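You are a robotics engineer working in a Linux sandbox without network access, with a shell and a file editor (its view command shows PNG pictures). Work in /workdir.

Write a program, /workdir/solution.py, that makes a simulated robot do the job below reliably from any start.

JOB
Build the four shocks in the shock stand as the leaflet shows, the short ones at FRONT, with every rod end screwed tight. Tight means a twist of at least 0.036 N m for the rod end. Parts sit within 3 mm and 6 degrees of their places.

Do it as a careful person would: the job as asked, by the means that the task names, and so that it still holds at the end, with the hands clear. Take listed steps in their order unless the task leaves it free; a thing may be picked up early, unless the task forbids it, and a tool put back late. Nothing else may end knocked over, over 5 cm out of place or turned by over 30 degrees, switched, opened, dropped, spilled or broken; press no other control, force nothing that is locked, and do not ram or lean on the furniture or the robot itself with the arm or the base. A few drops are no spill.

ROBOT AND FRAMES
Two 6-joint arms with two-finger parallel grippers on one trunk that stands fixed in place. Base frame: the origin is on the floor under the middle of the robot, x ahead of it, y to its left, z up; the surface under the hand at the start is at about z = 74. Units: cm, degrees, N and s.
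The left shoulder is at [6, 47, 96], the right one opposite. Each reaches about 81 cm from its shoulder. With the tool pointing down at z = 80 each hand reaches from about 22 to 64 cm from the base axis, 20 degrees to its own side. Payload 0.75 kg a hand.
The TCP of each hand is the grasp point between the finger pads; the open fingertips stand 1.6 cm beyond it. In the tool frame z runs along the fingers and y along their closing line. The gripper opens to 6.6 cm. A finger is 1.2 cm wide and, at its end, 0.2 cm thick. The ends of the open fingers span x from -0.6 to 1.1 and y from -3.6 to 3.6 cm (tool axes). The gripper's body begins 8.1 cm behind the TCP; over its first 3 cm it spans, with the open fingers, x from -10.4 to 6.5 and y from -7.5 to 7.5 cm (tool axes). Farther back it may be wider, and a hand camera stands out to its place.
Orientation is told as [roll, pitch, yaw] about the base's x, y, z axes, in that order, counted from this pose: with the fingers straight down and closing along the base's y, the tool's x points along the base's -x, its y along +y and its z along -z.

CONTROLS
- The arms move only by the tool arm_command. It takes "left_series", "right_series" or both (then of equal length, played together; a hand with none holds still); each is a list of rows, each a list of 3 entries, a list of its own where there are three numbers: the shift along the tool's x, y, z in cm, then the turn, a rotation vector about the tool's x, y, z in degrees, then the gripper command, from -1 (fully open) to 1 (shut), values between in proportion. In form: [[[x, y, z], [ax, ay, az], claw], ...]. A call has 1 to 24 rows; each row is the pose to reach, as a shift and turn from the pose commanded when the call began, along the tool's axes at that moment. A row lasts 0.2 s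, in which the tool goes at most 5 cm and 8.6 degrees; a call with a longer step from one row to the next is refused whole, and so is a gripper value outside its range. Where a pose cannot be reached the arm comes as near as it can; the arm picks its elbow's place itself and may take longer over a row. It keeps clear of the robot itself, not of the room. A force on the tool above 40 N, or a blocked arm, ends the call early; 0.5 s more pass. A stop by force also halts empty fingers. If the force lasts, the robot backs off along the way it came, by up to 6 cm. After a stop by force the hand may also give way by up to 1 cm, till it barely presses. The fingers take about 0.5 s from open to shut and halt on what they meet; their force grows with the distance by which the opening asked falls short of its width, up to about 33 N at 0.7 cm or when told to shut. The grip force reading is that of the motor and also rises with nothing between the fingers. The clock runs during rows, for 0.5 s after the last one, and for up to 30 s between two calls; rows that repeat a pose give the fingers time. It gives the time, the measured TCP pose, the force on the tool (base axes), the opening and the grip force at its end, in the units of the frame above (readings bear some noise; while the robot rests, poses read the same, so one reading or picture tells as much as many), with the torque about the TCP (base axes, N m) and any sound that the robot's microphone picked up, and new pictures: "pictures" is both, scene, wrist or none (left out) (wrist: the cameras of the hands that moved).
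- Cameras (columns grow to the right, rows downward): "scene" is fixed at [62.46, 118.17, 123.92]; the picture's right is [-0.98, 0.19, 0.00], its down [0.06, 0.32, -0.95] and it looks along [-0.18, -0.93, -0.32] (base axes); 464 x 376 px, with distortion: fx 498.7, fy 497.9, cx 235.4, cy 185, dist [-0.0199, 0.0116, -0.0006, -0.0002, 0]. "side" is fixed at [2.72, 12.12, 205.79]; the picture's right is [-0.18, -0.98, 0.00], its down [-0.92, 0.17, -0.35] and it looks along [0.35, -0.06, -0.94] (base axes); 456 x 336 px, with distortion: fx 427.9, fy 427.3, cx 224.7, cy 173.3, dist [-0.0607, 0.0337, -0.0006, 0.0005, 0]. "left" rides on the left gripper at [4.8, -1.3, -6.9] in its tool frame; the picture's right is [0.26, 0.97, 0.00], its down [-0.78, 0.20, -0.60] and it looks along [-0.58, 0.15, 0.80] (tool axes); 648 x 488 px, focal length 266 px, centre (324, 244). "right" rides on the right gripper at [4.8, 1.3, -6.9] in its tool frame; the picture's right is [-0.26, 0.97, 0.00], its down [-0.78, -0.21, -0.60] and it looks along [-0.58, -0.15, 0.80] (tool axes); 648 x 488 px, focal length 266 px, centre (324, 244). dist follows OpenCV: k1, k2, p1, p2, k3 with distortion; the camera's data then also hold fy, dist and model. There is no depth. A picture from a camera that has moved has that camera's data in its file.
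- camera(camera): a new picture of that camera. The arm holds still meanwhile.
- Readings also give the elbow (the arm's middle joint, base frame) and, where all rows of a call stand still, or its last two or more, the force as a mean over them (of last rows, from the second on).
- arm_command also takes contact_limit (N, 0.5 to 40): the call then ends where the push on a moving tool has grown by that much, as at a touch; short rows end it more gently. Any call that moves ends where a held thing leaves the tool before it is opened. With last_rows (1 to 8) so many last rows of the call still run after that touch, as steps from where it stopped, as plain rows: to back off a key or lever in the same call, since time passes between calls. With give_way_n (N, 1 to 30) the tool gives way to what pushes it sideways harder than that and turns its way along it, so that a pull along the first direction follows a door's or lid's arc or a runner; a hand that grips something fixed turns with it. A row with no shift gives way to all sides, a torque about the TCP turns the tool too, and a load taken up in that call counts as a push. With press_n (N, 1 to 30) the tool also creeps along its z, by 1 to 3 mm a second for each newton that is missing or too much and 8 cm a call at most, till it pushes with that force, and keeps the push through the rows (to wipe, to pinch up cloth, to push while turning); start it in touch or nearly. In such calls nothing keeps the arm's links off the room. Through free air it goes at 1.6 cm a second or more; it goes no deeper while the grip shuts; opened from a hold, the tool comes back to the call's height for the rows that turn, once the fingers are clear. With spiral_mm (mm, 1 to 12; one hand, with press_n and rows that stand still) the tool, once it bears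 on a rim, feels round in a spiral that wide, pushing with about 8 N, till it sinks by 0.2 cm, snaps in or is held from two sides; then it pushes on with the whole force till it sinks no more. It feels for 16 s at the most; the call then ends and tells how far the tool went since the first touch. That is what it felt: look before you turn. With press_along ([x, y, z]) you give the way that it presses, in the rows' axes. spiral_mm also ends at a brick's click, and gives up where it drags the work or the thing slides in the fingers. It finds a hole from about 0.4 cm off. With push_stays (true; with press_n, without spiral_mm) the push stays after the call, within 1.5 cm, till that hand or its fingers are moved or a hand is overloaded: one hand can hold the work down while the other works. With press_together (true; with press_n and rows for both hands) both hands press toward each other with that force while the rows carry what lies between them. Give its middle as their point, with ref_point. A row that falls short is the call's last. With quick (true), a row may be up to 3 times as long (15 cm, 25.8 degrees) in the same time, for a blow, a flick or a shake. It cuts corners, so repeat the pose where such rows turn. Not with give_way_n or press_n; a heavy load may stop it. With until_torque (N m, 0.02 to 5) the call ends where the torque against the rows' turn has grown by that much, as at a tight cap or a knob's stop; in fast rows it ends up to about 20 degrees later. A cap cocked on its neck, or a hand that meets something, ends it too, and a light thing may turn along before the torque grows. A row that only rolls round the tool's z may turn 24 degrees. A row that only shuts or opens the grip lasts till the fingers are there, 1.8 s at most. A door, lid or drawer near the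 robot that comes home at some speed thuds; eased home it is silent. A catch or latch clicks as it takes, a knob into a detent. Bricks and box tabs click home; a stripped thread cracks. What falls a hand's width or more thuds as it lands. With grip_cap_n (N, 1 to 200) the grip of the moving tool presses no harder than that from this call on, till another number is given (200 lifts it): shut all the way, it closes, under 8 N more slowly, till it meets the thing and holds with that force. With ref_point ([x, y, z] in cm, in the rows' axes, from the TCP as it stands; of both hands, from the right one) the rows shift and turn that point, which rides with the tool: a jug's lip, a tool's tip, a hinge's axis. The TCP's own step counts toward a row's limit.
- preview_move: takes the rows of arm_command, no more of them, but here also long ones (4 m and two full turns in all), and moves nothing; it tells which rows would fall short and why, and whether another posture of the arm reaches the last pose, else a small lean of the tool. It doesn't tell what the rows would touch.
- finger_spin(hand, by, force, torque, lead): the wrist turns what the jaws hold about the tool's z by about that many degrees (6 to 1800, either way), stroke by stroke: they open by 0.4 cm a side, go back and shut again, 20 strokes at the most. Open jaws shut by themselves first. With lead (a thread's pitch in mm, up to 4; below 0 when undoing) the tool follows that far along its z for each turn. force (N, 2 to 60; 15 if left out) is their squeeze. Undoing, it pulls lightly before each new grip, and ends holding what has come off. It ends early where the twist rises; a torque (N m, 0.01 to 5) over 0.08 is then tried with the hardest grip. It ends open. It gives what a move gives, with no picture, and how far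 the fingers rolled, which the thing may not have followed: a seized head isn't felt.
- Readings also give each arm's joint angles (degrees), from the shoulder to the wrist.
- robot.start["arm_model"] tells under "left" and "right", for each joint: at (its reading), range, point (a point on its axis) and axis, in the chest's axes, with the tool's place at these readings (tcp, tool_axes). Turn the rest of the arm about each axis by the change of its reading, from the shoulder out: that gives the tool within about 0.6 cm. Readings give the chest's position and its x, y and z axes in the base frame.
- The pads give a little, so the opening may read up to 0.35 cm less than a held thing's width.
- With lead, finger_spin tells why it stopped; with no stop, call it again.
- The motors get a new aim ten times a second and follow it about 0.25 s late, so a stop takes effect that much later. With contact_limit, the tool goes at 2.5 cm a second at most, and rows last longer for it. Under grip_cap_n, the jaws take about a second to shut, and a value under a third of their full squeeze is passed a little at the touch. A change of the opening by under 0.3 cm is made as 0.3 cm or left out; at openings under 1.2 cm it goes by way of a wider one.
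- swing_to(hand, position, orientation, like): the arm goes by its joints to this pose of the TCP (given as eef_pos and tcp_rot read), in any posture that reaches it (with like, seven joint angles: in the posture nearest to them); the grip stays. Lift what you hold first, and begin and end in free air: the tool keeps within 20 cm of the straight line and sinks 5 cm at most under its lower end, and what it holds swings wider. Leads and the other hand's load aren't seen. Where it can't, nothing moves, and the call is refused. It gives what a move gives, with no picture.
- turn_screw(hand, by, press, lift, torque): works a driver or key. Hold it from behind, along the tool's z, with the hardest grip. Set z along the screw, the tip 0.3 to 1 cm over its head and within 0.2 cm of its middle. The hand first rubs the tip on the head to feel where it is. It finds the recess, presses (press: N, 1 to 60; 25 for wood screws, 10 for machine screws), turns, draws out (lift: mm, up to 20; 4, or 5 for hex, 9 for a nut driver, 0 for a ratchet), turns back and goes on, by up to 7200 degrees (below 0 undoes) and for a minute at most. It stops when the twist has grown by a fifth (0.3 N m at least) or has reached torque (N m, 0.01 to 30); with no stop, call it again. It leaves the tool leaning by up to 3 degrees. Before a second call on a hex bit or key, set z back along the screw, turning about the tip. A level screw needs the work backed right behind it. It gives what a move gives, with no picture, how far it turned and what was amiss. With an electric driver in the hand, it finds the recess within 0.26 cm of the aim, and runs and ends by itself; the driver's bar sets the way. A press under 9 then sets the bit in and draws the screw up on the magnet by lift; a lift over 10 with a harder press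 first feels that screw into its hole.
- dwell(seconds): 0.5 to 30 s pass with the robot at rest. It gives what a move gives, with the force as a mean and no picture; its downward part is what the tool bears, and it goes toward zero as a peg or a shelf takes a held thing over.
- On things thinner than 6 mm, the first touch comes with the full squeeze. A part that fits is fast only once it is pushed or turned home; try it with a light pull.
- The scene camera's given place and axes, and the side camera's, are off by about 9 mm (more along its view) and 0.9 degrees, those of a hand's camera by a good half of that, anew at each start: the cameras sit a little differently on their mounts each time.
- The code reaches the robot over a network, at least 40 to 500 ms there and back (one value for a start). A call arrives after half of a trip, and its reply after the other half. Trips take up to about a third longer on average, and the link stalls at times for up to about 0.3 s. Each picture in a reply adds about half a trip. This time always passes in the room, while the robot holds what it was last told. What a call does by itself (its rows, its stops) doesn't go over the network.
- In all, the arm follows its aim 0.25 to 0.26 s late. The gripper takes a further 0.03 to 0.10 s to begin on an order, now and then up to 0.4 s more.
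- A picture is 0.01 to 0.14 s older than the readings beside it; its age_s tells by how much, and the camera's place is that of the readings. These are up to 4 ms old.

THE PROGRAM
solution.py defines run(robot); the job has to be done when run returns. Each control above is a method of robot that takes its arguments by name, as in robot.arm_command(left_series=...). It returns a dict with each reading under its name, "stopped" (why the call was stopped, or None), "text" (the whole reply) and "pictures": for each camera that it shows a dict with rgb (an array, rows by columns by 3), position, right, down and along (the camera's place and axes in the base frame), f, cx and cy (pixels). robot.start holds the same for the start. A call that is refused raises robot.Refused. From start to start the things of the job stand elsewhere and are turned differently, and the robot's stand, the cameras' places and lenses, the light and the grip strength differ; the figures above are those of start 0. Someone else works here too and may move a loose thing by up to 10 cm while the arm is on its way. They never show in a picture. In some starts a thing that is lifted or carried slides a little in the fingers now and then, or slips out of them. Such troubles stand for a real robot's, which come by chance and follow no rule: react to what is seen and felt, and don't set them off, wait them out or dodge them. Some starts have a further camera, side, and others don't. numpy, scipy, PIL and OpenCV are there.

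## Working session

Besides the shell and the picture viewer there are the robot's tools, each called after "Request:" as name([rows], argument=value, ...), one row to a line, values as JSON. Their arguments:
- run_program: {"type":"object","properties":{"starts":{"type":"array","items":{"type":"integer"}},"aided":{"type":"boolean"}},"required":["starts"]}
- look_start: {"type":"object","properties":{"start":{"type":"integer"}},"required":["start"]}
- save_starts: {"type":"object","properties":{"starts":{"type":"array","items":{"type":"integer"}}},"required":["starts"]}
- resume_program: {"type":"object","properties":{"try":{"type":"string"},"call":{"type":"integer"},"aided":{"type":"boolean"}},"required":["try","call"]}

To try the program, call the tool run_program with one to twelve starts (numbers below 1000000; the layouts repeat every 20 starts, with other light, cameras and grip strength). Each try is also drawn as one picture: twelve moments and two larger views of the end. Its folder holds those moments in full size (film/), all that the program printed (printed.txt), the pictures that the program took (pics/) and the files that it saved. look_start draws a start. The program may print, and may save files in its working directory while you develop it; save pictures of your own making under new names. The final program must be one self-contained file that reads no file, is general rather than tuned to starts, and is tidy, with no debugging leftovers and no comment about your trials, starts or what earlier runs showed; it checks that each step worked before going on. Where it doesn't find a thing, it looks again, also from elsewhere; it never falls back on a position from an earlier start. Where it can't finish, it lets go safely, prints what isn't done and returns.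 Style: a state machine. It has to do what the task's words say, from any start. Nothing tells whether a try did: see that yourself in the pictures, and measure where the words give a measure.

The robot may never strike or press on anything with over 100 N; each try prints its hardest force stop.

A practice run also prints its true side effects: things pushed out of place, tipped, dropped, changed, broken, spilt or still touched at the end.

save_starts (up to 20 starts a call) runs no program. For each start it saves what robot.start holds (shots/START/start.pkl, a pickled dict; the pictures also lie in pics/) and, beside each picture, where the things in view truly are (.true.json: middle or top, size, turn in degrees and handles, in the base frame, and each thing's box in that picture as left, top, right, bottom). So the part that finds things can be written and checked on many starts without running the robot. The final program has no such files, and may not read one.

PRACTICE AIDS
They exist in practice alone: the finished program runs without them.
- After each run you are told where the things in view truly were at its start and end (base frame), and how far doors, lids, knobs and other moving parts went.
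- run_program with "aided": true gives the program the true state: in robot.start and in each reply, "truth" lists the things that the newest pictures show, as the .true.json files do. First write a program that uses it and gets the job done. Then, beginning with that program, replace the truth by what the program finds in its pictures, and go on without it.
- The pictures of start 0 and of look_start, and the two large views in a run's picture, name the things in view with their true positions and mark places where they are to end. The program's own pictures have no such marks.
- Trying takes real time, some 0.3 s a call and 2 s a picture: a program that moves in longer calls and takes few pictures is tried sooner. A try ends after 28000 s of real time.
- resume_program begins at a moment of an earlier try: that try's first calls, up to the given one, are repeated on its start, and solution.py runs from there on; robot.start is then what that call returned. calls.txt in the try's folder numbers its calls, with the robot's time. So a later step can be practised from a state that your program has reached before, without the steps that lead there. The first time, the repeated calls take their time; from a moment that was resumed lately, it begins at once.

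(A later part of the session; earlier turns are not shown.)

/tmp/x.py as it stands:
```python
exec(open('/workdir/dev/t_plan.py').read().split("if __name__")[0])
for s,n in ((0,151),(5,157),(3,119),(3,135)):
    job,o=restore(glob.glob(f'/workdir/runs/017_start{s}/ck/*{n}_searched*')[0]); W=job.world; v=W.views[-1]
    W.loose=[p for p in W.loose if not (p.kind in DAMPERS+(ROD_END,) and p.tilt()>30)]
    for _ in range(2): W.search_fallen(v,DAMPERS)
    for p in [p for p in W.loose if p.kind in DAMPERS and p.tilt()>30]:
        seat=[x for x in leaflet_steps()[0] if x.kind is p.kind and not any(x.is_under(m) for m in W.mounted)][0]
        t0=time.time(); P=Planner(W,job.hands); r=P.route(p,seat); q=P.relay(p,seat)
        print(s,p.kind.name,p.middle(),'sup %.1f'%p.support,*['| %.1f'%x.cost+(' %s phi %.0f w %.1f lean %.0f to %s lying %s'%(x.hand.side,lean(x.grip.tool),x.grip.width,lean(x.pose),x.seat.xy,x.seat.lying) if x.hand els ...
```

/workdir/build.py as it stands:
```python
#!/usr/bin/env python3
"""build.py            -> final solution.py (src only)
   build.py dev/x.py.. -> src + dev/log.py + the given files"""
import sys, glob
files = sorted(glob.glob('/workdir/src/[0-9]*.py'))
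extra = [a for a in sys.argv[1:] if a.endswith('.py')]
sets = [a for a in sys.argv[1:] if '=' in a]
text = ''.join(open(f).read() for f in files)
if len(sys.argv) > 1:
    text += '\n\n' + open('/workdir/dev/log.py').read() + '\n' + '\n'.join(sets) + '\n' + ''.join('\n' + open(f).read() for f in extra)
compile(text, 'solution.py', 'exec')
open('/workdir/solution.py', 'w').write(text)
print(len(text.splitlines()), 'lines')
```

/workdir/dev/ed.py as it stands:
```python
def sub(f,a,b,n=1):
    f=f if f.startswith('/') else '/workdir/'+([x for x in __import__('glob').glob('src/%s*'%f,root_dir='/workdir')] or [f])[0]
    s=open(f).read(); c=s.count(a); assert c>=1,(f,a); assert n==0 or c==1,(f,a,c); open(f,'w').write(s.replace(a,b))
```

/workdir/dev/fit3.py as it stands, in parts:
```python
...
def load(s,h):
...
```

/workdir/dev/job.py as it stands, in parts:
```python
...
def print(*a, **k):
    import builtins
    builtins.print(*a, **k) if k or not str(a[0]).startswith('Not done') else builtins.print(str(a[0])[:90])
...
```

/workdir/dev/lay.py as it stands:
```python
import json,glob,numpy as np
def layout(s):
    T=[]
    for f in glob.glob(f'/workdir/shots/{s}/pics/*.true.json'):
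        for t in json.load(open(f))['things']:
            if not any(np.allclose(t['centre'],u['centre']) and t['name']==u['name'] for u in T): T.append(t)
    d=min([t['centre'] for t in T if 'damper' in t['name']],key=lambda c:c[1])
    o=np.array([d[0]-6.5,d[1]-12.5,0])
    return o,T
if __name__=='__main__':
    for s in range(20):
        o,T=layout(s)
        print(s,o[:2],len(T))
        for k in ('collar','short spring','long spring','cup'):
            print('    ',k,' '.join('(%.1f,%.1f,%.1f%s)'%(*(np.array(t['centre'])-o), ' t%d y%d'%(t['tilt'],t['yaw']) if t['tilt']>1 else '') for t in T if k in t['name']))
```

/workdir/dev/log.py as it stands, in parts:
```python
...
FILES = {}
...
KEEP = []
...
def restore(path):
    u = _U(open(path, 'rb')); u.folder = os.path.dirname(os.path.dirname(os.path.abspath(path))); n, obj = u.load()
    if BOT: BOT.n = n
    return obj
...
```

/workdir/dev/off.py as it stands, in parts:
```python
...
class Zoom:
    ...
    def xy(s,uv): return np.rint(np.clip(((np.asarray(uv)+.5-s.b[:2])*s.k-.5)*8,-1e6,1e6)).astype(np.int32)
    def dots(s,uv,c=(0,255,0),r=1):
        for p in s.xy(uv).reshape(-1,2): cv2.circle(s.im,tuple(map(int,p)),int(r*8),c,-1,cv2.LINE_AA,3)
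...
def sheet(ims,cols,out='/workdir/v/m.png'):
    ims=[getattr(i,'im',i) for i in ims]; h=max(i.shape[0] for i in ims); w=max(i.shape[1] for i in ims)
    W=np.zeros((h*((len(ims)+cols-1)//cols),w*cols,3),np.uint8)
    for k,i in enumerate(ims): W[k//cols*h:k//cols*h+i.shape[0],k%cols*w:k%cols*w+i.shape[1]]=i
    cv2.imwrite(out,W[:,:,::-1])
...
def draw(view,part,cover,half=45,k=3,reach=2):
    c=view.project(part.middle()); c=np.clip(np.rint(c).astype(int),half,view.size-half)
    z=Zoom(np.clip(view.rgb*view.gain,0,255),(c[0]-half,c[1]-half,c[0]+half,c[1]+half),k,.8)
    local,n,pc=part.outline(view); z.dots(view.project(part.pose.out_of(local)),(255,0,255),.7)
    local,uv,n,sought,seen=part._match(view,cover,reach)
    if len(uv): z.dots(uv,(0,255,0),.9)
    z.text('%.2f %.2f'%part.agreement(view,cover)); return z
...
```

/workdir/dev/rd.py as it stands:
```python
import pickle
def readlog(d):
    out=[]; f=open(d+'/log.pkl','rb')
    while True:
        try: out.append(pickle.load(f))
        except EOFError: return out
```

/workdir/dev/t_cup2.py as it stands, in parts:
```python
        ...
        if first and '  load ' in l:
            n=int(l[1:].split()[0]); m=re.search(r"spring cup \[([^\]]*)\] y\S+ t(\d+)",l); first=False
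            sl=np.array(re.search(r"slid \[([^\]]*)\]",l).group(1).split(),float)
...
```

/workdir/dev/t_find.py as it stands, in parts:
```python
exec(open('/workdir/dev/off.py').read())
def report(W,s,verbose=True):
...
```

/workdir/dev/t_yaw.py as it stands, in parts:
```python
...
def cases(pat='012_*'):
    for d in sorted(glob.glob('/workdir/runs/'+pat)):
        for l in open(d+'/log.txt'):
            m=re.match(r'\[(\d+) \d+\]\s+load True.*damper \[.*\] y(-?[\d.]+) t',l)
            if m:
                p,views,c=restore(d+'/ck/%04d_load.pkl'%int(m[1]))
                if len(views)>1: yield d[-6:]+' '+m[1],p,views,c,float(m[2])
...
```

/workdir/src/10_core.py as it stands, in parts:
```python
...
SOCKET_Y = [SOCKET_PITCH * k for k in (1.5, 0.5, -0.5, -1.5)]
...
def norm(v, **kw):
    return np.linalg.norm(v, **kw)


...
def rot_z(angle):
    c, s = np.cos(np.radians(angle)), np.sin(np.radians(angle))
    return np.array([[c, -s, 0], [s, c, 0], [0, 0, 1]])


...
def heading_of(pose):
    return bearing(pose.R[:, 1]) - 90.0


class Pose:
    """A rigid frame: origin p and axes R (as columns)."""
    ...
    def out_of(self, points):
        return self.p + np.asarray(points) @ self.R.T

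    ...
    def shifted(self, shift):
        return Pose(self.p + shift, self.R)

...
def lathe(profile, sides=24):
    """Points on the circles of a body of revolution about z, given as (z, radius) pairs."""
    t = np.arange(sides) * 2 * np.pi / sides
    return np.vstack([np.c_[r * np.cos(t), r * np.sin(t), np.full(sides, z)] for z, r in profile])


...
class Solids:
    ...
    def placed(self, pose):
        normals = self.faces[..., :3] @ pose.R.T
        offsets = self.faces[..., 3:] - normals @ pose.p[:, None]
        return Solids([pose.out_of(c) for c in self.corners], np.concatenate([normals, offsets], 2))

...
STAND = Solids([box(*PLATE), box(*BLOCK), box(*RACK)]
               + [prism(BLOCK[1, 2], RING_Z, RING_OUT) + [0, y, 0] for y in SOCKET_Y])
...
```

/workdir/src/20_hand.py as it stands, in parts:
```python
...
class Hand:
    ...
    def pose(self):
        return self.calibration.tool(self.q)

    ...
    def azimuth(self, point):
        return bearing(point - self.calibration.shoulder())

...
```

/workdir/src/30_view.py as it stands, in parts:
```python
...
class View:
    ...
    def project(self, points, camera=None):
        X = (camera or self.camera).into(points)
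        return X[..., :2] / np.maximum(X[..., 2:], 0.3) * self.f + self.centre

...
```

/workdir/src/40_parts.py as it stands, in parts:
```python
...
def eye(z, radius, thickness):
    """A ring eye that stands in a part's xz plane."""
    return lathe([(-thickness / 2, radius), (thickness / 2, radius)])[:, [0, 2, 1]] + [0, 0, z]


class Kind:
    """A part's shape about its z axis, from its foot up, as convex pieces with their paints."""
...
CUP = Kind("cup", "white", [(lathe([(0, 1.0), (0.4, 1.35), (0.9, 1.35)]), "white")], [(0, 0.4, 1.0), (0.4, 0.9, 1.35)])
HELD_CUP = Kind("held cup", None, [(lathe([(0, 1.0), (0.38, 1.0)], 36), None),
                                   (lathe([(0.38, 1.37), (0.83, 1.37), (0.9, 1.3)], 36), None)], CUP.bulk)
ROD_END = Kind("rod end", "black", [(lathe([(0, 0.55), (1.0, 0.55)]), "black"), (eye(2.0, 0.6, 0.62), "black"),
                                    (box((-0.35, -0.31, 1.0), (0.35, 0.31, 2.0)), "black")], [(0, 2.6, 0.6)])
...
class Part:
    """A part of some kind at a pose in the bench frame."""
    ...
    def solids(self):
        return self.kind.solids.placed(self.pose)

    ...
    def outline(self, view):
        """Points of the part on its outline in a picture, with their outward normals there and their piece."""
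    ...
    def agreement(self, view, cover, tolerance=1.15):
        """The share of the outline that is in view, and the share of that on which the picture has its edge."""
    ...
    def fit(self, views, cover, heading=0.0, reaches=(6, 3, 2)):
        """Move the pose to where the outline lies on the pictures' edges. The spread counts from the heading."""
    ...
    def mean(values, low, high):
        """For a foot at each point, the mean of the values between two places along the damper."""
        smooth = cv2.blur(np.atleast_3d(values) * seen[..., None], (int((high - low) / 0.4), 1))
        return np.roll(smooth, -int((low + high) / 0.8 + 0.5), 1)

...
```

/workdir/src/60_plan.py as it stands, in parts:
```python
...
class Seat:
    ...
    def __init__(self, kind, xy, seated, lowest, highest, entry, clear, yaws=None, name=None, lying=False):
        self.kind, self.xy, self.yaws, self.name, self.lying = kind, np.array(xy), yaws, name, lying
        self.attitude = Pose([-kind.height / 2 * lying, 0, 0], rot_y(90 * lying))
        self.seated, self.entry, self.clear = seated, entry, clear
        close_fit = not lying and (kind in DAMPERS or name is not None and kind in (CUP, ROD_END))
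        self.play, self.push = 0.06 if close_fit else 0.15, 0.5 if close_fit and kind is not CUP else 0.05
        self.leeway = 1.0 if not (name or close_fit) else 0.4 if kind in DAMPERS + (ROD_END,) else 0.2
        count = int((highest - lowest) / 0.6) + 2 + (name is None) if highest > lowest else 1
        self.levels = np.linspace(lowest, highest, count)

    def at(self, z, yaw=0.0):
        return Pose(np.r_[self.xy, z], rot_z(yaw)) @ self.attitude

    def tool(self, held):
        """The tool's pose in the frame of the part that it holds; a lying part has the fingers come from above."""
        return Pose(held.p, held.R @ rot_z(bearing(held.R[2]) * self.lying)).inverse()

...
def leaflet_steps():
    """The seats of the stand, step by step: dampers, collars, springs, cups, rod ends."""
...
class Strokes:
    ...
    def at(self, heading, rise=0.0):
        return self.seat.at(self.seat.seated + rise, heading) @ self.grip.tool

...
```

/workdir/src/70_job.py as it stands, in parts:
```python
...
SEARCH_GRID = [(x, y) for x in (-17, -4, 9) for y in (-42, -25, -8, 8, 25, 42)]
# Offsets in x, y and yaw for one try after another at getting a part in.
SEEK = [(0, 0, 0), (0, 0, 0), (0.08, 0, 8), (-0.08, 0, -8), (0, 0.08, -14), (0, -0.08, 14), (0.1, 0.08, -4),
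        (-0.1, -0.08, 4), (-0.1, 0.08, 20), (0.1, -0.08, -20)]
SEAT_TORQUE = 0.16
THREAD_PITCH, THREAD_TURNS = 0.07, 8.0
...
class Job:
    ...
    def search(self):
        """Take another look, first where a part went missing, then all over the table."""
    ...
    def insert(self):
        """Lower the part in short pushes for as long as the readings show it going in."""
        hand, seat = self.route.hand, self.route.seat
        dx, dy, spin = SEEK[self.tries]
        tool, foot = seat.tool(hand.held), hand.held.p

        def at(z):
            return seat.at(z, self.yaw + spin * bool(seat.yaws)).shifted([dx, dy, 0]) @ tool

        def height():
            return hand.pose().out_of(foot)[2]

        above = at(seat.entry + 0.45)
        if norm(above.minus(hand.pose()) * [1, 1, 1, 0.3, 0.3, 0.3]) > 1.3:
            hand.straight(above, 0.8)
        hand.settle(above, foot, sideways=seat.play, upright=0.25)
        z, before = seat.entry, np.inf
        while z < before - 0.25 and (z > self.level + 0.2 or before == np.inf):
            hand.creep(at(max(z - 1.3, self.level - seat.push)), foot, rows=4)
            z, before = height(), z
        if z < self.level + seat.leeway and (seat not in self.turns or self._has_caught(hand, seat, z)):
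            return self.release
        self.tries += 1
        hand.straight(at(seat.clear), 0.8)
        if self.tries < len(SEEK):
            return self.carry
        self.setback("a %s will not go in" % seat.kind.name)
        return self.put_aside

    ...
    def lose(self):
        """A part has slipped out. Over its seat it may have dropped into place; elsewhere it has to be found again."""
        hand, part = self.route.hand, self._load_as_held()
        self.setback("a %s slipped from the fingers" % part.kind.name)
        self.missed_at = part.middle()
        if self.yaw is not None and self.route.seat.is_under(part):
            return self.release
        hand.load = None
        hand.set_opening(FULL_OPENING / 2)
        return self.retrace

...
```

View /workdir/v/m.png

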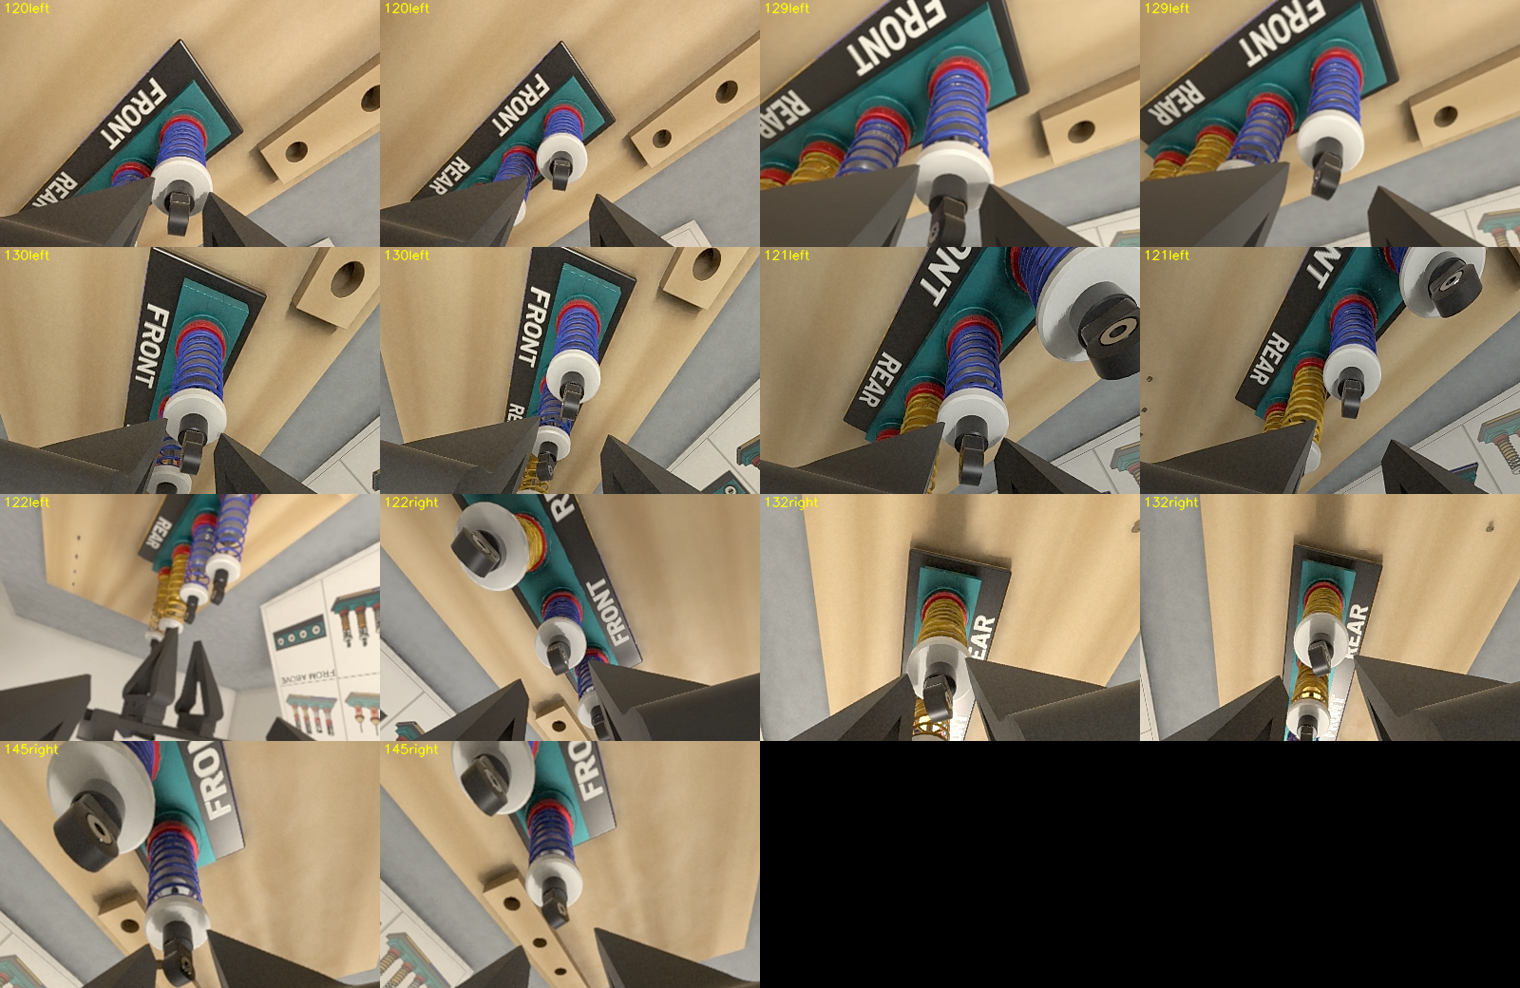

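```bash
cd /workdir && cat dev/drop.py; for d in runs/0{1[7-9],2[0-6]}_*; do [ -f $d/log.txt ] && echo "$(basename $d): $(grep -hE 'DROP|slipped|did not stay|will not go|too high|not get tight|come off|no free' $d/log.txt | sed -E 's/^\[([0-9]+) [0-9]+\] /\1 /; s/SETBACK //; s/ from the fingers//' | cut -c1-40 | tr '\n' ';' | cut -c1-260) => $(tail -1 $d/printed.txt | cut -c1-30)"; done
```

```text
# injected drops: DROPS = list of (kind name part, fraction of the way), used one after the other
DROPS = list(globals().get('DROPS', []))
_fj0 = Hand.follow_joints
def _fjd(h, path, **k):
    if h.load and DROPS and DROPS[0][0] in h.load.kind.name and len(path) > 10 and not getattr(h.load, 'tested', 0):
        f = DROPS.pop(0)[1]
        if f is None: return _fj0(h, path, **k)
        _fj0(h, path[:max(1, int(f * len(path)))], **k)
        say('DROP', h.load.kind.name, 'at', (h.pose() @ h.held).p)
        h.set_opening(h.opening + 1.5); h.set_opening(0.0); raise Trouble('injected drop')
    return _fj0(h, path, **k)
Hand.follow_joints = _fjd
def _after_search(job, r, *a):
    say('   loose', ['%s %s t%.0f y%.0f s%.1f' % (p.kind.name, p.middle(), p.tilt(), bearing(p.pose.R[:, 2]), p.support) for p in job.world.loose if p.tilt() > 5 or p.spread is FALLEN], 'TRUE', ['%s %s y%s t%s' % (t['name'], np.array(t['centre']) - ORIGIN, t['yaw'], t['tilt']) for t in BOT.truth or [] if t.get('tilt', 0) > 5 or 'damper' in t['name'] and min(abs(t['centre'][0] - ORIGIN[0] - x) for x in (0, 6.5)) > .25])
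    checkpoint((job, ORIGIN), 'searched')
_wrap(Job, '_look_over', _after_search)
017_start0: 54 DROP short damper at [ 6.55 18.18 90.;56 a short damper slipped;67 DROP short damper at [ 4.87 15.73 94.;69 a short damper slipped;108 DROP long damper at [ 1.04 -2.6  92.;110 a long damper slipped;229 the right hand has no free way; => Not done: the short damper of 
017_start19: 61 DROP long damper at [ 6.   10.08 83.8;63 a long damper slipped;79 a short damper slipped;95 DROP short damper at [ 3.68 19.65 79.;97 a short damper slipped;112 a short damper slipped; => Not done: the short damper of 
017_start3: 54 DROP long damper at [ 6.31 10.   80.5;56 a long damper slipped;69 DROP short damper at [ 4.55 10.77 82.;71 a short damper slipped;83 DROP short damper at [ 0.53  8.72 93.;85 a short damper slipped;160 the right hand has no free way;201 the right hand has no => Not done: the short damper of 
017_start5: 54 DROP short damper at [ 6.44 29.17 93.;56 a short damper slipped;67 DROP short damper at [ 2.72 13.15 93.;69 a short damper slipped;81 DROP long damper at [ 0.73 -0.69 92.3;83 a long damper slipped;212 the right hand has no free way;217 the right hand has no => Not done: the short damper of 
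018_start42:  => All four shocks are built and 
018_start43: 495 a cup will not go in;581 a cup will not go in;663 a cup will not go in;744 a cup will not go in;827 a cup will not go in; => Not done: the cup of shock 1 i
018_start55: 448 a cup will not go in;510 a cup will not go in;575 a cup will not go in;638 a cup will not go in;911 a rod end did not stay in its place; => Not done: the rod end of shock
018_start59: 56 a long damper slipped; => All four shocks are built and 
019_start61: 401 DROP rod end at [ -7.79 -19.76  90.4;403 a rod end slipped;737 the right hand has no free way; => Not done: the rod end of shock
019_start64: 425 DROP rod end at [-6.66 -9.62 92.87];427 a rod end slipped; => All four shocks are built and 
019_start66: 460 DROP rod end at [ -1.6  -13.13  90.8;462 a rod end slipped;702 the right hand has no free way;745 the right hand has no free way;788 the right hand has no free way;788 the right hand has no free way; => Not done: the rod end of shock
019_start67: 430 DROP rod end at [-5.02 -2.25 89.63];432 a rod end slipped; => All four shocks are built and 
020_start68: 56 DROP short damper at [ 5.28 12.49 89.;58 a short damper slipped;71 DROP short damper at [-1.25  8.35 91.;73 a short damper slipped;197 the right hand has no free way;239 the right hand has no free way; => Not done: the short damper of 
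020_start69: 56 DROP short damper at [ 6.46 22.65 94.;58 a short damper slipped;72 DROP short damper at [-0.66  7.81 89.;74 a short damper slipped;83 a short damper did not stay in its pl; => Not done: the short damper of 
020_start71: 57 DROP short damper at [ 5.41 16.88 93.;59 a short damper slipped;72 DROP short damper at [-1.21  8.51 91.;74 a short damper slipped; => Not done: the collar of shock 
020_start72: 59 DROP short damper at [ 6.35 17.88 93.;61 a short damper slipped;75 DROP short damper at [-1.    3.16 93.;77 a short damper slipped; => Not done: the short damper of 
021_start73: 549 DROP rod end at [-8.82 -8.97 89.51];551 a rod end slipped; => All four shocks are built and 
021_start74: 581 DROP rod end at [-8.18 -5.2  89.26];583 a rod end slipped;784 a rod end will not go in; => Not done: the rod end of shock
021_start76:  => Not done: the long damper of s
021_start77: 615 DROP rod end at [-7.36 -9.11 89.59];617 a rod end slipped; => All four shocks are built and 
022_start88: 76 DROP long damper at [-6.29  8.63 80.2;78 a long damper slipped; => Not done: the short damper of 
022_start89: 88 DROP short damper at [-5.08 20.99 82.;90 a short damper slipped; => Not done: the short damper of 
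022_start96: 87 DROP short damper at [-6.95 15.54 81.;89 a short damper slipped; => Not done: the short damper of 
022_start98: 82 DROP short damper at [-6.75 15.5  81.;84 a short damper slipped; => Not done: the short damper of 
023_start88: 77 DROP long damper at [ 5.3   2.84 80.7;79 a long damper slipped; => Not done: the long damper of s
023_start89: 88 DROP short damper at [-5.11 21.06 82.;90 a short damper slipped; => Not done: the collar of shock 
023_start96: 81 DROP short damper at [-7.   16.73 81.;83 a short damper slipped; => Not done: the collar of shock 
023_start98: 84 DROP short damper at [-6.81 15.26 82.;86 a short damper slipped; => Not done: the collar of shock 
024_start108: 82 DROP long damper at [ 5.07  2.41 80.7;84 a long damper slipped; => All four shocks are built and 
024_start111: 59 DROP long damper at [-7.86 14.65 78.9;61 a long damper slipped; => All four shocks are built and 
024_start116: 86 DROP short damper at [-4.63 22.8  80.;88 a short damper slipped; => All four shocks are built and 
024_start118: 82 DROP short damper at [-4.23 22.95 80.;84 a short damper slipped; => All four shocks are built and 
025_start120:  => All four shocks are built and 
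025_start125:  => Not done: the cup of shock 1 i
025_start129:  => All four shocks are built and 
025_start130: 91 a short damper slipped ; => All four shocks are built and 
026_start121:  => All four shocks are built and 
026_start122:  => All four shocks are built and 
026_start132:  => All four shocks are built and 
026_start145:  => All four shocks are built and 
```

```bash
cd /workdir && python3 build.py dev/job.py dev/drop.py "DROPS=[('collar',0.5),('spring',0.5),('cup',0.4)]" STOP_AFTER=16 SETBACKS=14
```

```text
2456 lines
```

Request:
run_program(starts=[123,124,126,127], aided=true)

```text
start 123: the program ran to its end; ended at 1052 s after 510 calls; force stops 0; side effects: none; picture: runs/027_start123/film.png
truly, at the start (base frame, cm): short damper middle [51.5, 1.2, 80.4], turned -90.0 degrees; spring collar middle [29.6, 12.1, 75.3], turned 47.0 degrees; short spring middle [58.9, -21.3, 75.2], turned -93.0 degrees; spring cup middle [32.8, -9.8, 75.3], turned -76.0 degrees; short damper middle [51.5, 12.2, 80.4], turned -65.0 degrees; spring collar middle [26.1, 21.2, 74.4], turned 105.0 degrees; short spring middle [43.5, -33.3, 77.9], turned -90.0 degrees; spring cup middle [39.2, -38.3, 75.3], turned -21.0 degrees; long damper middle [51.5, -4.3, 81.2], turned -110.0 degrees; spring collar middle [33.5, -0.4, 75.3], turned -90.0 degrees; long spring middle [60.1, -51.5, 75.2], turned 67.0 degrees; spring cup middle [29.3, -24.4, 75.3], turned 8.0 degrees; long damper middle [51.5, 6.7, 81.2], turned -80.0 degrees; spring collar middle [39.6, 24.3, 74.4], turned 128.0 degrees; long spring middle [49.2, -54.0, 75.3], turned 6.0 degrees; spring cup middle [29.5, -17.0, 75.3], turned -177.0 degrees
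truly, at the end (base frame, cm): short damper middle [45.0, -14.4, 81.2], turned -89.0 degrees; spring collar middle [45.0, -24.0, 78.7], turned 27.0 degrees; short spring middle [44.9, -9.5, 82.1], turned 105.0 degrees; spring cup middle [44.9, -23.9, 86.7], turned -104.0 degrees; short damper middle [45.0, -9.5, 81.2], turned -91.0 degrees; spring collar middle [45.0, -14.4, 78.7], turned 158.0 degrees; short spring middle [45.0, -14.4, 82.1], turned -79.0 degrees; spring cup middle [45.0, -19.2, 86.7], turned -1.0 degrees; long damper middle [45.0, -23.9, 82.0], turned -94.0 degrees; spring collar middle [45.0, -19.2, 78.7], turned -85.0 degrees; long spring middle [44.9, -23.9, 82.9], turned 77.0 degrees; spring cup middle [45.0, -9.6, 85.1], turned 6.0 degrees; long damper middle [45.0, -19.2, 82.0], turned -89.0 degrees; spring collar middle [44.9, -9.5, 78.7], turned 148.0 degrees; long spring middle [45.0, -19.2, 82.9], turned 22.0 degrees; spring cup middle [45.0, -14.4, 85.1], turned 177.0 degrees
In place: the long damper of shock 4
In place: the short damper of shock 2
In place: the short damper of shock 1
In place: the long damper of shock 3
Setback: injected drop
Setback: a collar slipped from the fingers
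In place: the collar of shock 3
In place: the collar of shock 4
In place: the collar of shock 1
In place: the collar of shock 2
Setback: injected drop
Setback: a short spring slipped from the fingers
In place: the short spring of shock 2
Setback: a long spring sits badly in the fingers
In place: the long spring of shock 4
In place: the short spring of shock 1
In place: the long spring of shock 3
Setback: injected drop
Setback: a cup slipped from the fingers
In place: the cup of shock 2
In place: the cup of shock 3
In place: the cup of shock 1
In place: the cup of shock 4
Not done: the rod end of shock 1 is not in place; the rod end of shock 2 is not in place;

start 124: the program ran to its end; ended at 937 s after 478 calls; force stops 0; side effects: none; picture: runs/027_start124/film.png
truly, at the start (base frame, cm): short damper middle [51.5, 11.2, 80.4], turned -90.0 degrees; spring collar middle [33.5, 21.2, 75.3], turned -90.0 degrees; short spring middle [58.0, -12.6, 75.3], turned -46.0 degrees; spring cup middle [41.5, -25.9, 75.3], turned -53.0 degrees; short damper middle [51.5, 22.2, 80.4], turned -65.0 degrees; spring collar middle [29.9, 14.9, 75.3], turned 178.0 degrees; short spring middle [29.2, -22.1, 77.9], turned -67.0 degrees; spring cup middle [33.5, -3.9, 75.3], turned -90.0 degrees; long damper middle [51.5, 5.7, 81.2], turned -110.0 degrees; spring collar middle [33.5, 9.6, 75.3], turned -90.0 degrees; long spring middle [39.8, -44.1, 77.8], turned 50.0 degrees; spring cup middle [29.1, -13.6, 75.3], turned -93.0 degrees; long damper middle [51.5, 16.7, 81.2], turned -80.0 degrees; spring collar middle [41.0, 21.2, 75.3], turned -90.0 degrees; long spring middle [52.4, -38.6, 78.7], turned -76.0 degrees; spring cup middle [33.5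, -15.5, 75.3], turned -90.0 degrees
truly, at the end (base frame, cm): short damper middle [44.9, 0.5, 81.2], turned -91.0 degrees; spring collar middle [45.0, -4.4, 78.7], turned -98.0 degrees; short spring middle [44.9, 0.5, 82.1], turned -5.0 degrees; spring cup middle [44.9, -9.2, 86.7], turned -37.0 degrees; short damper middle [45.0, -4.4, 81.2], turned -91.0 degrees; spring collar middle [45.0, -9.3, 78.7], turned -168.0 degrees; short spring middle [45.0, -4.4, 82.1], turned -61.0 degrees; spring cup middle [44.9, 0.4, 85.1], turned -99.0 degrees; long damper middle [44.9, -9.3, 82.0], turned -91.0 degrees; spring collar middle [45.0, -14.1, 78.7], turned -118.0 degrees; long spring middle [44.9, -9.2, 82.9], turned -67.0 degrees; spring cup middle [44.9, -14.1, 86.7], turned -112.0 degrees; long damper middle [45.0, -14.1, 82.0], turned -88.0 degrees; spring collar middle [44.9, 0.4, 78.7], turned -81.0 degrees; long spring middle [44.9, -14.1, 82.9], turned -52.0 degrees; spring cup middle [45.0, -4.4, 85.1], turned -57.0 degrees
In place: the short damper of shock 1
In place: the short damper of shock 2
In place: the long damper of shock 3
In place: the long damper of shock 4
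Setback: injected drop
Setback: a collar slipped from the fingers
In place: the collar of shock 1
In place: the collar of shock 4
In place: the collar of shock 3
In place: the collar of shock 2
Setback: injected drop
Setback: a long spring slipped from the fingers
In place: the long spring of shock 4
In place: the short spring of shock 2
In place: the short spring of shock 1
In place: the long spring of shock 3
Setback: injected drop
Setback: a cup slipped from the fingers
In place: the cup of shock 1
In place: the cup of shock 3
In place: the cup of shock 2
In place: the cup of shock 4
Not done: the rod end of shock 1 is not in place; the rod end of shock 2 is not in place;

start 126: the program ran to its end; ended at 923 s after 470 calls; force stops 0; side effects: none; picture: runs/027_start126/film.png
truly, at the start (base frame, cm): short damper middle [56.5, 1.2, 80.4], turned -90.0 degrees; spring collar middle [38.5, 11.2, 75.3], turned -90.0 degrees; short spring middle [64.5, -18.9, 77.0], turned -170.0 degrees; spring cup middle [34.6, -9.0, 75.3], turned 46.0 degrees; short damper middle [56.5, 12.2, 80.4], turned -65.0 degrees; spring collar middle [33.7, 7.6, 75.2], turned -6.0 degrees; short spring middle [42.6, -32.2, 77.9], turned -137.0 degrees; spring cup middle [48.6, -40.4, 75.3], turned -4.0 degrees; long damper middle [56.5, -4.3, 81.2], turned -110.0 degrees; spring collar middle [34.9, -1.2, 75.3], turned 159.0 degrees; long spring middle [61.6, -53.3, 75.2], turned 14.0 degrees; spring cup middle [35.6, -23.6, 75.3], turned 27.0 degrees; long damper middle [56.5, 6.7, 81.2], turned -80.0 degrees; spring collar middle [32.3, 21.1, 74.4], turned 84.0 degrees; long spring middle [54.3, -54.8, 75.3], turned 5.0 degrees; spring cup middle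 [35.3, -39.9, 75.3], turned 118.0 degrees
truly, at the end (base frame, cm): short damper middle [50.0, -14.4, 81.2], turned -93.0 degrees; spring collar middle [50.0, -24.0, 78.7], turned -110.0 degrees; short spring middle [50.0, -9.6, 82.1], turned -146.0 degrees; spring cup middle [50.0, -14.3, 85.1], turned 33.0 degrees; short damper middle [50.0, -9.6, 81.2], turned -88.0 degrees; spring collar middle [50.0, -19.2, 78.7], turned 73.0 degrees; short spring middle [50.0, -14.3, 82.1], turned -22.0 degrees; spring cup middle [50.0, -9.6, 85.1], turned 23.0 degrees; long damper middle [50.0, -24.0, 82.0], turned -90.0 degrees; spring collar middle [50.0, -14.3, 78.7], turned 168.0 degrees; long spring middle [50.0, -24.0, 82.9], turned 13.0 degrees; spring cup middle [50.0, -24.0, 86.7], turned 9.0 degrees; long damper middle [50.0, -19.2, 82.0], turned -94.0 degrees; spring collar middle [50.0, -9.7, 78.7], turned 121.0 degrees; long spring middle [50.0, -19.2, 82.9], turned -77.0 degrees; spring cup middle [50.0, -19.2, 86.7], turned 136.0 degrees
In place: the long damper of shock 4
In place: the short damper of shock 2
In place: the short damper of shock 1
In place: the long damper of shock 3
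Setback: injected drop
Setback: a collar slipped from the fingers
In place: the collar of shock 4
In place: the collar of shock 1
In place: the collar of shock 3
In place: the collar of shock 2
Setback: injected drop
Setback: a short spring slipped from the fingers
In place: the short spring of shock 1
In place: the long spring of shock 3
In place: the long spring of shock 4
In place: the short spring of shock 2
Setback: injected drop
Setback: a cup slipped from the fingers
In place: the cup of shock 4
In place: the cup of shock 3
In place: the cup of shock 1
In place: the cup of shock 2
Not done: the rod end of shock 1 is not in place; the rod end of shock 2 is not in place;

start 127: the program ran to its end; ended at 971 s after 460 calls; force stops 0; side effects: none; picture: runs/027_start127/film.png
truly, at the start (base frame, cm): short damper middle [51.5, 11.2, 80.4], turned -90.0 degrees; spring collar middle [33.5, 21.2, 75.3], turned -90.0 degrees; short spring middle [57.4, -1.6, 77.0], turned 163.0 degrees; spring cup middle [33.5, 1.9, 75.3], turned -90.0 degrees; short damper middle [51.5, 22.2, 80.4], turned -65.0 degrees; spring collar middle [33.5, 15.4, 75.3], turned -90.0 degrees; short spring middle [29.3, -30.2, 77.9], turned 26.0 degrees; spring cup middle [29.8, -17.4, 75.3], turned -73.0 degrees; long damper middle [51.5, 5.7, 81.2], turned -110.0 degrees; spring collar middle [33.5, 9.6, 75.3], turned -90.0 degrees; long spring middle [42.1, -32.1, 78.7], turned 127.0 degrees; spring cup middle [29.6, -11.1, 75.3], turned 64.0 degrees; long damper middle [51.5, 16.7, 81.2], turned -80.0 degrees; spring collar middle [44.7, 32.7, 74.4], turned -30.0 degrees; long spring middle [47.0, -44.4, 77.8], turned -110.0 degrees; spring cup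 middle [43.8, -24.9, 75.3], turned 63.0 degrees
truly, at the end (base frame, cm): short damper middle [44.9, 0.5, 81.2], turned -90.0 degrees; spring collar middle [45.0, -4.4, 78.7], turned -98.0 degrees; short spring middle [45.0, 0.4, 82.1], turned 170.0 degrees; spring cup middle [45.0, 0.4, 85.1], turned -99.0 degrees; short damper middle [45.0, -4.4, 81.2], turned -89.0 degrees; spring collar middle [45.0, -9.2, 78.7], turned -65.0 degrees; short spring middle [44.9, -4.4, 82.1], turned 74.0 degrees; spring cup middle [45.0, -4.4, 85.1], turned -70.0 degrees; long damper middle [45.0, -9.2, 82.0], turned -93.0 degrees; spring collar middle [45.1, -14.0, 78.7], turned -68.0 degrees; long spring middle [44.9, -9.2, 82.9], turned 143.0 degrees; spring cup middle [45.0, -14.0, 86.7], turned 44.0 degrees; long damper middle [45.0, -14.0, 82.0], turned -95.0 degrees; spring collar middle [44.9, 0.5, 78.7], turned -79.0 degrees; long spring middle [44.9, -14.0, 82.9], turned -72.0 degrees; spring cup middle [45.0, -9.3, 86.7], turned 78.0 degrees
In place: the short damper of shock 1
In place: the short damper of shock 2
In place: the long damper of shock 3
In place: the long damper of shock 4
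Setback: injected drop
Setback: a collar slipped from the fingers
In place: the collar of shock 1
In place: the collar of shock 4
In place: the collar of shock 2
In place: the collar of shock 3
Setback: injected drop
Setback: a long spring slipped from the fingers
In place: the long spring of shock 3
In place: the short spring of shock 2
In place: the short spring of shock 1
In place: the long spring of shock 4
Setback: injected drop
Setback: a cup slipped from the fingers
In place: the cup of shock 3
In place: the cup of shock 2
In place: the cup of shock 1
In place: the cup of shock 4
Not done: the rod end of shock 1 is not in place; the rod end of shock 2 is not in place;
```

```bash
cd /workdir && cat > dev/t_tip.py <<'E'
exec(open('/workdir/dev/off.py').read())
import re
ROD = Kind("rod", None, [(lathe([(0, 0.19), (0.7, 0.19)], 16), None)], [(0, 0.7, 0.19)])
rows=[]; ims=[]
def vec(s): return np.array([float(x) for x in s.split()])
for d in sorted(glob.glob('/workdir/runs/02[14567]_*')):
    lines=open(d+'/log.txt').read().split('\n'); cur=None; tries=0; kind=None
    for i,l in enumerate(lines):
        m=re.match(r'\[(\d+) ',l)
        if not m: continue
        n=int(m.group(1))
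        if 'ROUTE' in l: kind='rod' if ' rod end [' in l else 'cup' if ' cup [' in l else None; tries=0; named='of shock' in l; cur=None
        if '== put_aside' in l: kind=None
        if not kind or not named: continue
        if ' load True' in l: cur=dict(n=n)
        if cur and 'settled' in l: cur['res']=vec(re.search(r'\[([^\]]*)\]',l[l.index('settled'):]).group(1))
        if cur and 'res' in cur and 'miss' not in cur and re.search(r'move . 4 to',l): cur['miss']=vec(re.search(r'miss \[([^\]]*)\]',l).group(1))
        done=None
        if cur and 'miss' in cur:
            if kind=='rod' and 'CAUGHT' in l: done='True' in l
            if kind=='cup' and '== release' in l: done=True
            if '== carry' in l and done is None: done=False
        if done is not None:
            KEEP.clear(); FILES.clear()
            p,views,c=restore(glob.glob(d+'/ck/%04d_load*'%cur['n'])[0])
            y=min(SOCKET_Y,key=lambda y:abs(y-p.pose.p[1])); seat=[s for s in leaflet_steps()[3] if s.xy[1]==y][0]; tip=seat.entry
            h=views[0].hand; cover=STAND+h.load.kind.solids.placed(h.pose()@h.held)
            S=np.array([.15,.15,.03,.1,.1,.1])
            r=Part(ROD,Pose([0,y,tip-.7],np.eye(3)),S); r.fit(views,cover,reaches=(4,3,2))
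            cu=Part(HELD_CUP,seat.at(seat.seated),np.array([.15,.15,.05,1,1,.1]))
            if kind=='rod': cu.fit(views,cover)
            rows.append(dict(d=d[-7:],n=cur['n'],kind=kind,tries=tries,ok=done,seek=np.array(SEEK[tries][:2]),res=cur['res'][:2],miss=cur['miss'],rod=r.pose.p[:2]-[0,y],cup=cu.pose.p[:2]-[0,y],side=h.side,hd=heading_of(h.pose()),az=h.azimuth(p.pose.p),ag=[r.agreement(v,cover)[1] for v in views],y=y))
            if len(ims)<36 and (not done) and tries<2:
                for v in views: z=draw(v,r,cover,half=24,k=4); z.dots(v.project(p.pose.out_of(p.outline(v)[0])),(0,200,255),.7); ims.append(z)
            tries+=1; cur=None
pickle.dump(rows,open('/tmp/tip.pkl','wb')); sheet(ims,8); print(len(rows))
E
time python3 dev/t_tip.py
```

```text
203
real	0m9.533s
user	0m8.337s
sys	0m0.356s
```

View /workdir/v/m.png

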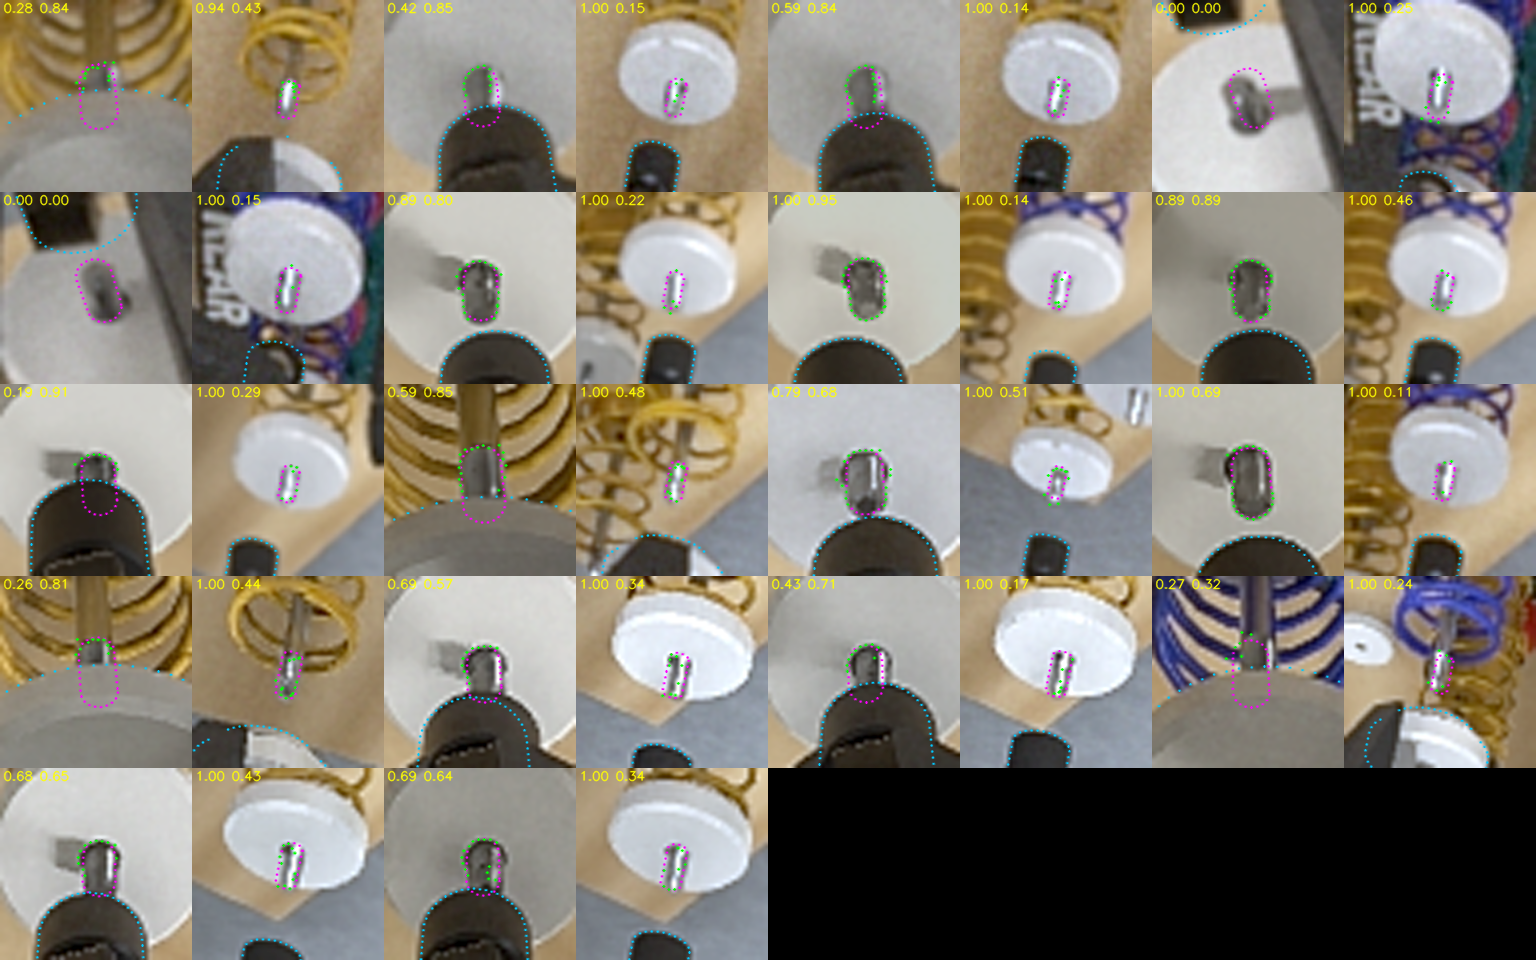

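```bash
cd /workdir && cat > /tmp/f.py <<'E'
import pickle,numpy as np
np.set_printoptions(precision=3,suppress=True,linewidth=200)
from scipy.optimize import minimize
R=pickle.load(open('/tmp/tip.pkl','rb'))
def rz(a): a=np.radians(a); return np.array([[np.cos(a),-np.sin(a)],[np.sin(a),np.cos(a)]])
for kind in ('rod','cup'):
    r=[x for x in R if x['kind']==kind]; ok=np.array([x['ok'] for x in r]); print(kind,len(r),ok.mean(),'first',np.mean([x['ok'] for x in r if x['tries']==0]))
    land=np.array([x['seek']+x['res'] for x in r]); rod=np.array([x['rod'] for x in r]); cup=np.array([x['cup'] for x in r])
    print(' rod',rod.mean(0),rod.std(0),'cup',cup.mean(0),cup.std(0),'diff',(rod-cup).std(0),'res',np.std([x['res'] for x in r],0))
    A=np.array([rz(x['az']) for x in r]); H=np.array([rz(x['hd']) for x in r])
    def nll(d,a,b):
        z=np.clip((a-np.linalg.norm(d,axis=1))/b,-20,20); p=.03+.94/(1+np.exp(-z)); return -np.log(np.where(ok,p,1-p)).sum()
    print('  const',-np.log(np.where(ok,ok.mean(),1-ok.mean())).sum())
    for name,f,x0 in (('land',lambda x:land,[]),('land+bias az',lambda x:land+A@x[:2],[0,0]),('land+bias hd',lambda x:land+H@x[:2],[0,0]),('rod',lambda x:land-x[0]*rod,[.5]),('cup',lambda x:land-x[0]*cup,[.5]),('both',lambda x:land-x[0]*rod-x[1]*cup,[.5,.5]),('both+az',lambda x:land-x[0]*rod-x[1]*cup+A@x[2:4],[.5,.5,0,0]),('both+hd',lambda x:land-x[0]*rod-x[1]*cup+H@x[2:4],[.5,.5,0,0])):
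        s=minimize(lambda x:nll(f(x[2:]),x[0],abs(x[1])+1e-3),[.12,.04]+x0,method='Nelder-Mead',options=dict(maxiter=4000)); print('  %-14s %.1f'%(name,s.fun),s.x)
E
python3 /tmp/f.py
```

```text
rod 122 0.45081967213114754 first 0.6071428571428571
 rod [-0.024 -0.05 ] [0.041 0.037] cup [-0.004 -0.03 ] [0.034 0.034] diff [0.034 0.037] res [0.036 0.04 ]
  const 83.97283677047668
  land           79.8 [0.049 0.063]
  land+bias az   74.2 [0.07  0.043 0.056 0.015]
  land+bias hd   75.1 [0.071 0.047 0.061 0.017]
  rod            78.7 [0.061 0.058 0.621]
  cup            79.2 [0.056 0.06  0.585]
  both           78.7 [0.06  0.058 0.545 0.1  ]
  both+az        72.5 [ 0.075  0.045 -0.415  0.717  0.065  0.015]
  both+hd        73.1 [ 0.074  0.044 -0.398  0.782  0.063  0.006]
cup 81 0.9259259259259259 first 0.9230769230769231
 rod [-0.016 -0.025] [0.037 0.045] cup [0. 0.] [0. 0.] diff [0.037 0.045] res [0.039 0.035]
  const 21.38821619787592
  land           21.4 [1.091e+13 3.623e+12]
  land+bias az   21.4 [ 7.743e+12  2.407e+12 -4.551e+11 -1.892e+11]
  land+bias hd   21.4 [ 1.092e+13  3.442e+12 -5.057e+11 -2.198e+11]
  rod            19.7 [ 1.966  0.399 11.705]
  cup            21.4 [ 8.779e+12  2.915e+12 -1.553e+13]
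  both           19.7 [  1.966   0.399  11.705 -21.768]
  both+az        19.3 [ 4.755e+14  8.513e+13 -3.015e+15  3.984e+15 -1.686e+13 -3.268e+13]
  both+hd        20.2 [ 1.498e+11  3.252e+10 -8.446e+11 -6.085e+11  6.822e+09 -1.578e+09]
```

```bash
cd /workdir && cp -r src old/src_027 && python3 - <<'E'
exec(open('dev/ed.py').read())
sub('70','''# Offsets in x, y and yaw for one try after another at getting a part in.
SEEK = [(0, 0, 0), (0, 0, 0), (0.08, 0, 8), (-0.08, 0, -8), (0, 0.08, -14), (0, -0.08, 14), (0.1, 0.08, -4),
        (-0.1, -0.08, 4), (-0.1, 0.08, 20), (0.1, -0.08, -20)]
''','''# Offsets for one try after another at getting a part in: x and y in units of the seat's play, and yaw.
SEEK = [(0, 0, 0), (0, 0, 0), (-1.4, 0, -8), (1.4, 0, 8), (0, -1.4, 14), (0, 1.4, -14), (-2, -1.8, 4), (2, 1.8, -4),
        (-2, 1.8, 20), (2, -1.8, -20)]
# Pushing a part onto the tip of a rod, the hand strays outward by so much.
STRAY = 0.055
''')
sub('70','''        tool, foot = seat.tool(hand.held), hand.held.p

        def at(z):
            return seat.at(z, self.yaw + spin * bool(seat.yaws)).shifted([dx, dy, 0]) @ tool
''','''        tool, foot, outward = seat.tool(hand.held), hand.held.p, rot_z(hand.azimuth(hand.pose().p))[:, 0]
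        offset = seat.play * np.array([dx, dy, 0]) - STRAY * outward * (seat.kind in (CUP, ROD_END))

        def at(z):
            return seat.at(z, self.yaw + spin * bool(seat.yaws)).shifted(offset) @ tool
''')
sub('60','''        self.play, self.push = 0.06 if close_fit else 0.15, 0.5 if close_fit and kind is not CUP else 0.05
''','''        self.play = 0.15 if not close_fit else 0.04 if kind is ROD_END else 0.06
        self.push = 0.5 if close_fit and kind is not CUP else 0.05
''')
E
grep -hE "SETBACK|ROUTE.*rod|CHECK rod" runs/021_start74/log.txt | tail -12 | cut -c1-150; grep -B3 -A3 "SETBACK a long spring sits" runs/027_start123/log.txt | cut -c1-260
```

```text
[654 1288] SETBACK a rod end is not where it was
[656 1294] ROUTE right rod end [-7.93 -4.63 76.2 ] -> [0.  7.2] the rod end of shock 1 cost 0.5 lean 20 cpu 0.1
[664 1307] SETBACK the fingers missed a rod end
[666 1310] ROUTE right rod end [-7.94 -4.65 76.2 ] -> [0.  7.2] the rod end of shock 1 cost 2.5 lean 20 cpu 0.1
[672 1318] SETBACK the fingers missed a rod end
[676 1326] ROUTE right rod end [-7.49 -4.26 75.5 ] -> [0.  7.2] the rod end of shock 1 cost 19.6 lean -70 cpu 1.6
[784 1451] SETBACK a rod end will not go in
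[794 1472] CHECK rod end [ 1.94  1.15 -0.15] tilt 89.4 sup 0.45 tries 0 []
[794 1472] ROUTE right rod end [-11.98   8.    75.36] -> [0.  7.2] the rod end of shock 1 cost 9.3 lean -65 cpu 0.3
[796 1476] SETBACK a rod end cannot be taken as planned
[796 1476] ROUTE right rod end [-12.28   7.1   76.2 ] -> [0.  7.2] the rod end of shock 1 cost 0.9 lean 20 cpu 0.1
[798 1480] SETBACK a rod end is not where it was
[317 668]    move l 7 to [ 0.29  9.27 98.21] miss [-0.44 -0.13  0.02] dq [ 0.29 -0.42  0.8   0.43 -0.18 -0.25] F [-6.3, 6.5, -1.3] T [0.04, -0.08, 0.09] op 6.61 0.1 
[318 668]    look l True [ 0.   -0.    0.01 -0.02  0.   -0.  ]
[318 668]    load False mid [ 0.11 -2.16 93.08] yaw 6 tilt 0.5 slid [ 0.01  0.02 -0.1 ] agree [0.71 0.18 0.74 0.1 ] ['spring collar [ 0.1 -2.3 78.7] y-85.0 t0', 'long damper [ 0.  -2.4 82. ] y-88.0 t0']
[318 668] SETBACK a long spring sits badly in the fingers 
[318 668] == put_aside
[318 668] == carry
[319 673]    move l 18 to [ -5.79  63.83 103.99] miss [ 0.27  0.13 -0.01] dq [-0.29  0.47 -0.51  0.1  -0.02 -0.3 ] F [7.0, 1.0, 3.2] T [-0.05, 0.11, -0.03] op 6.61 0.1 
```

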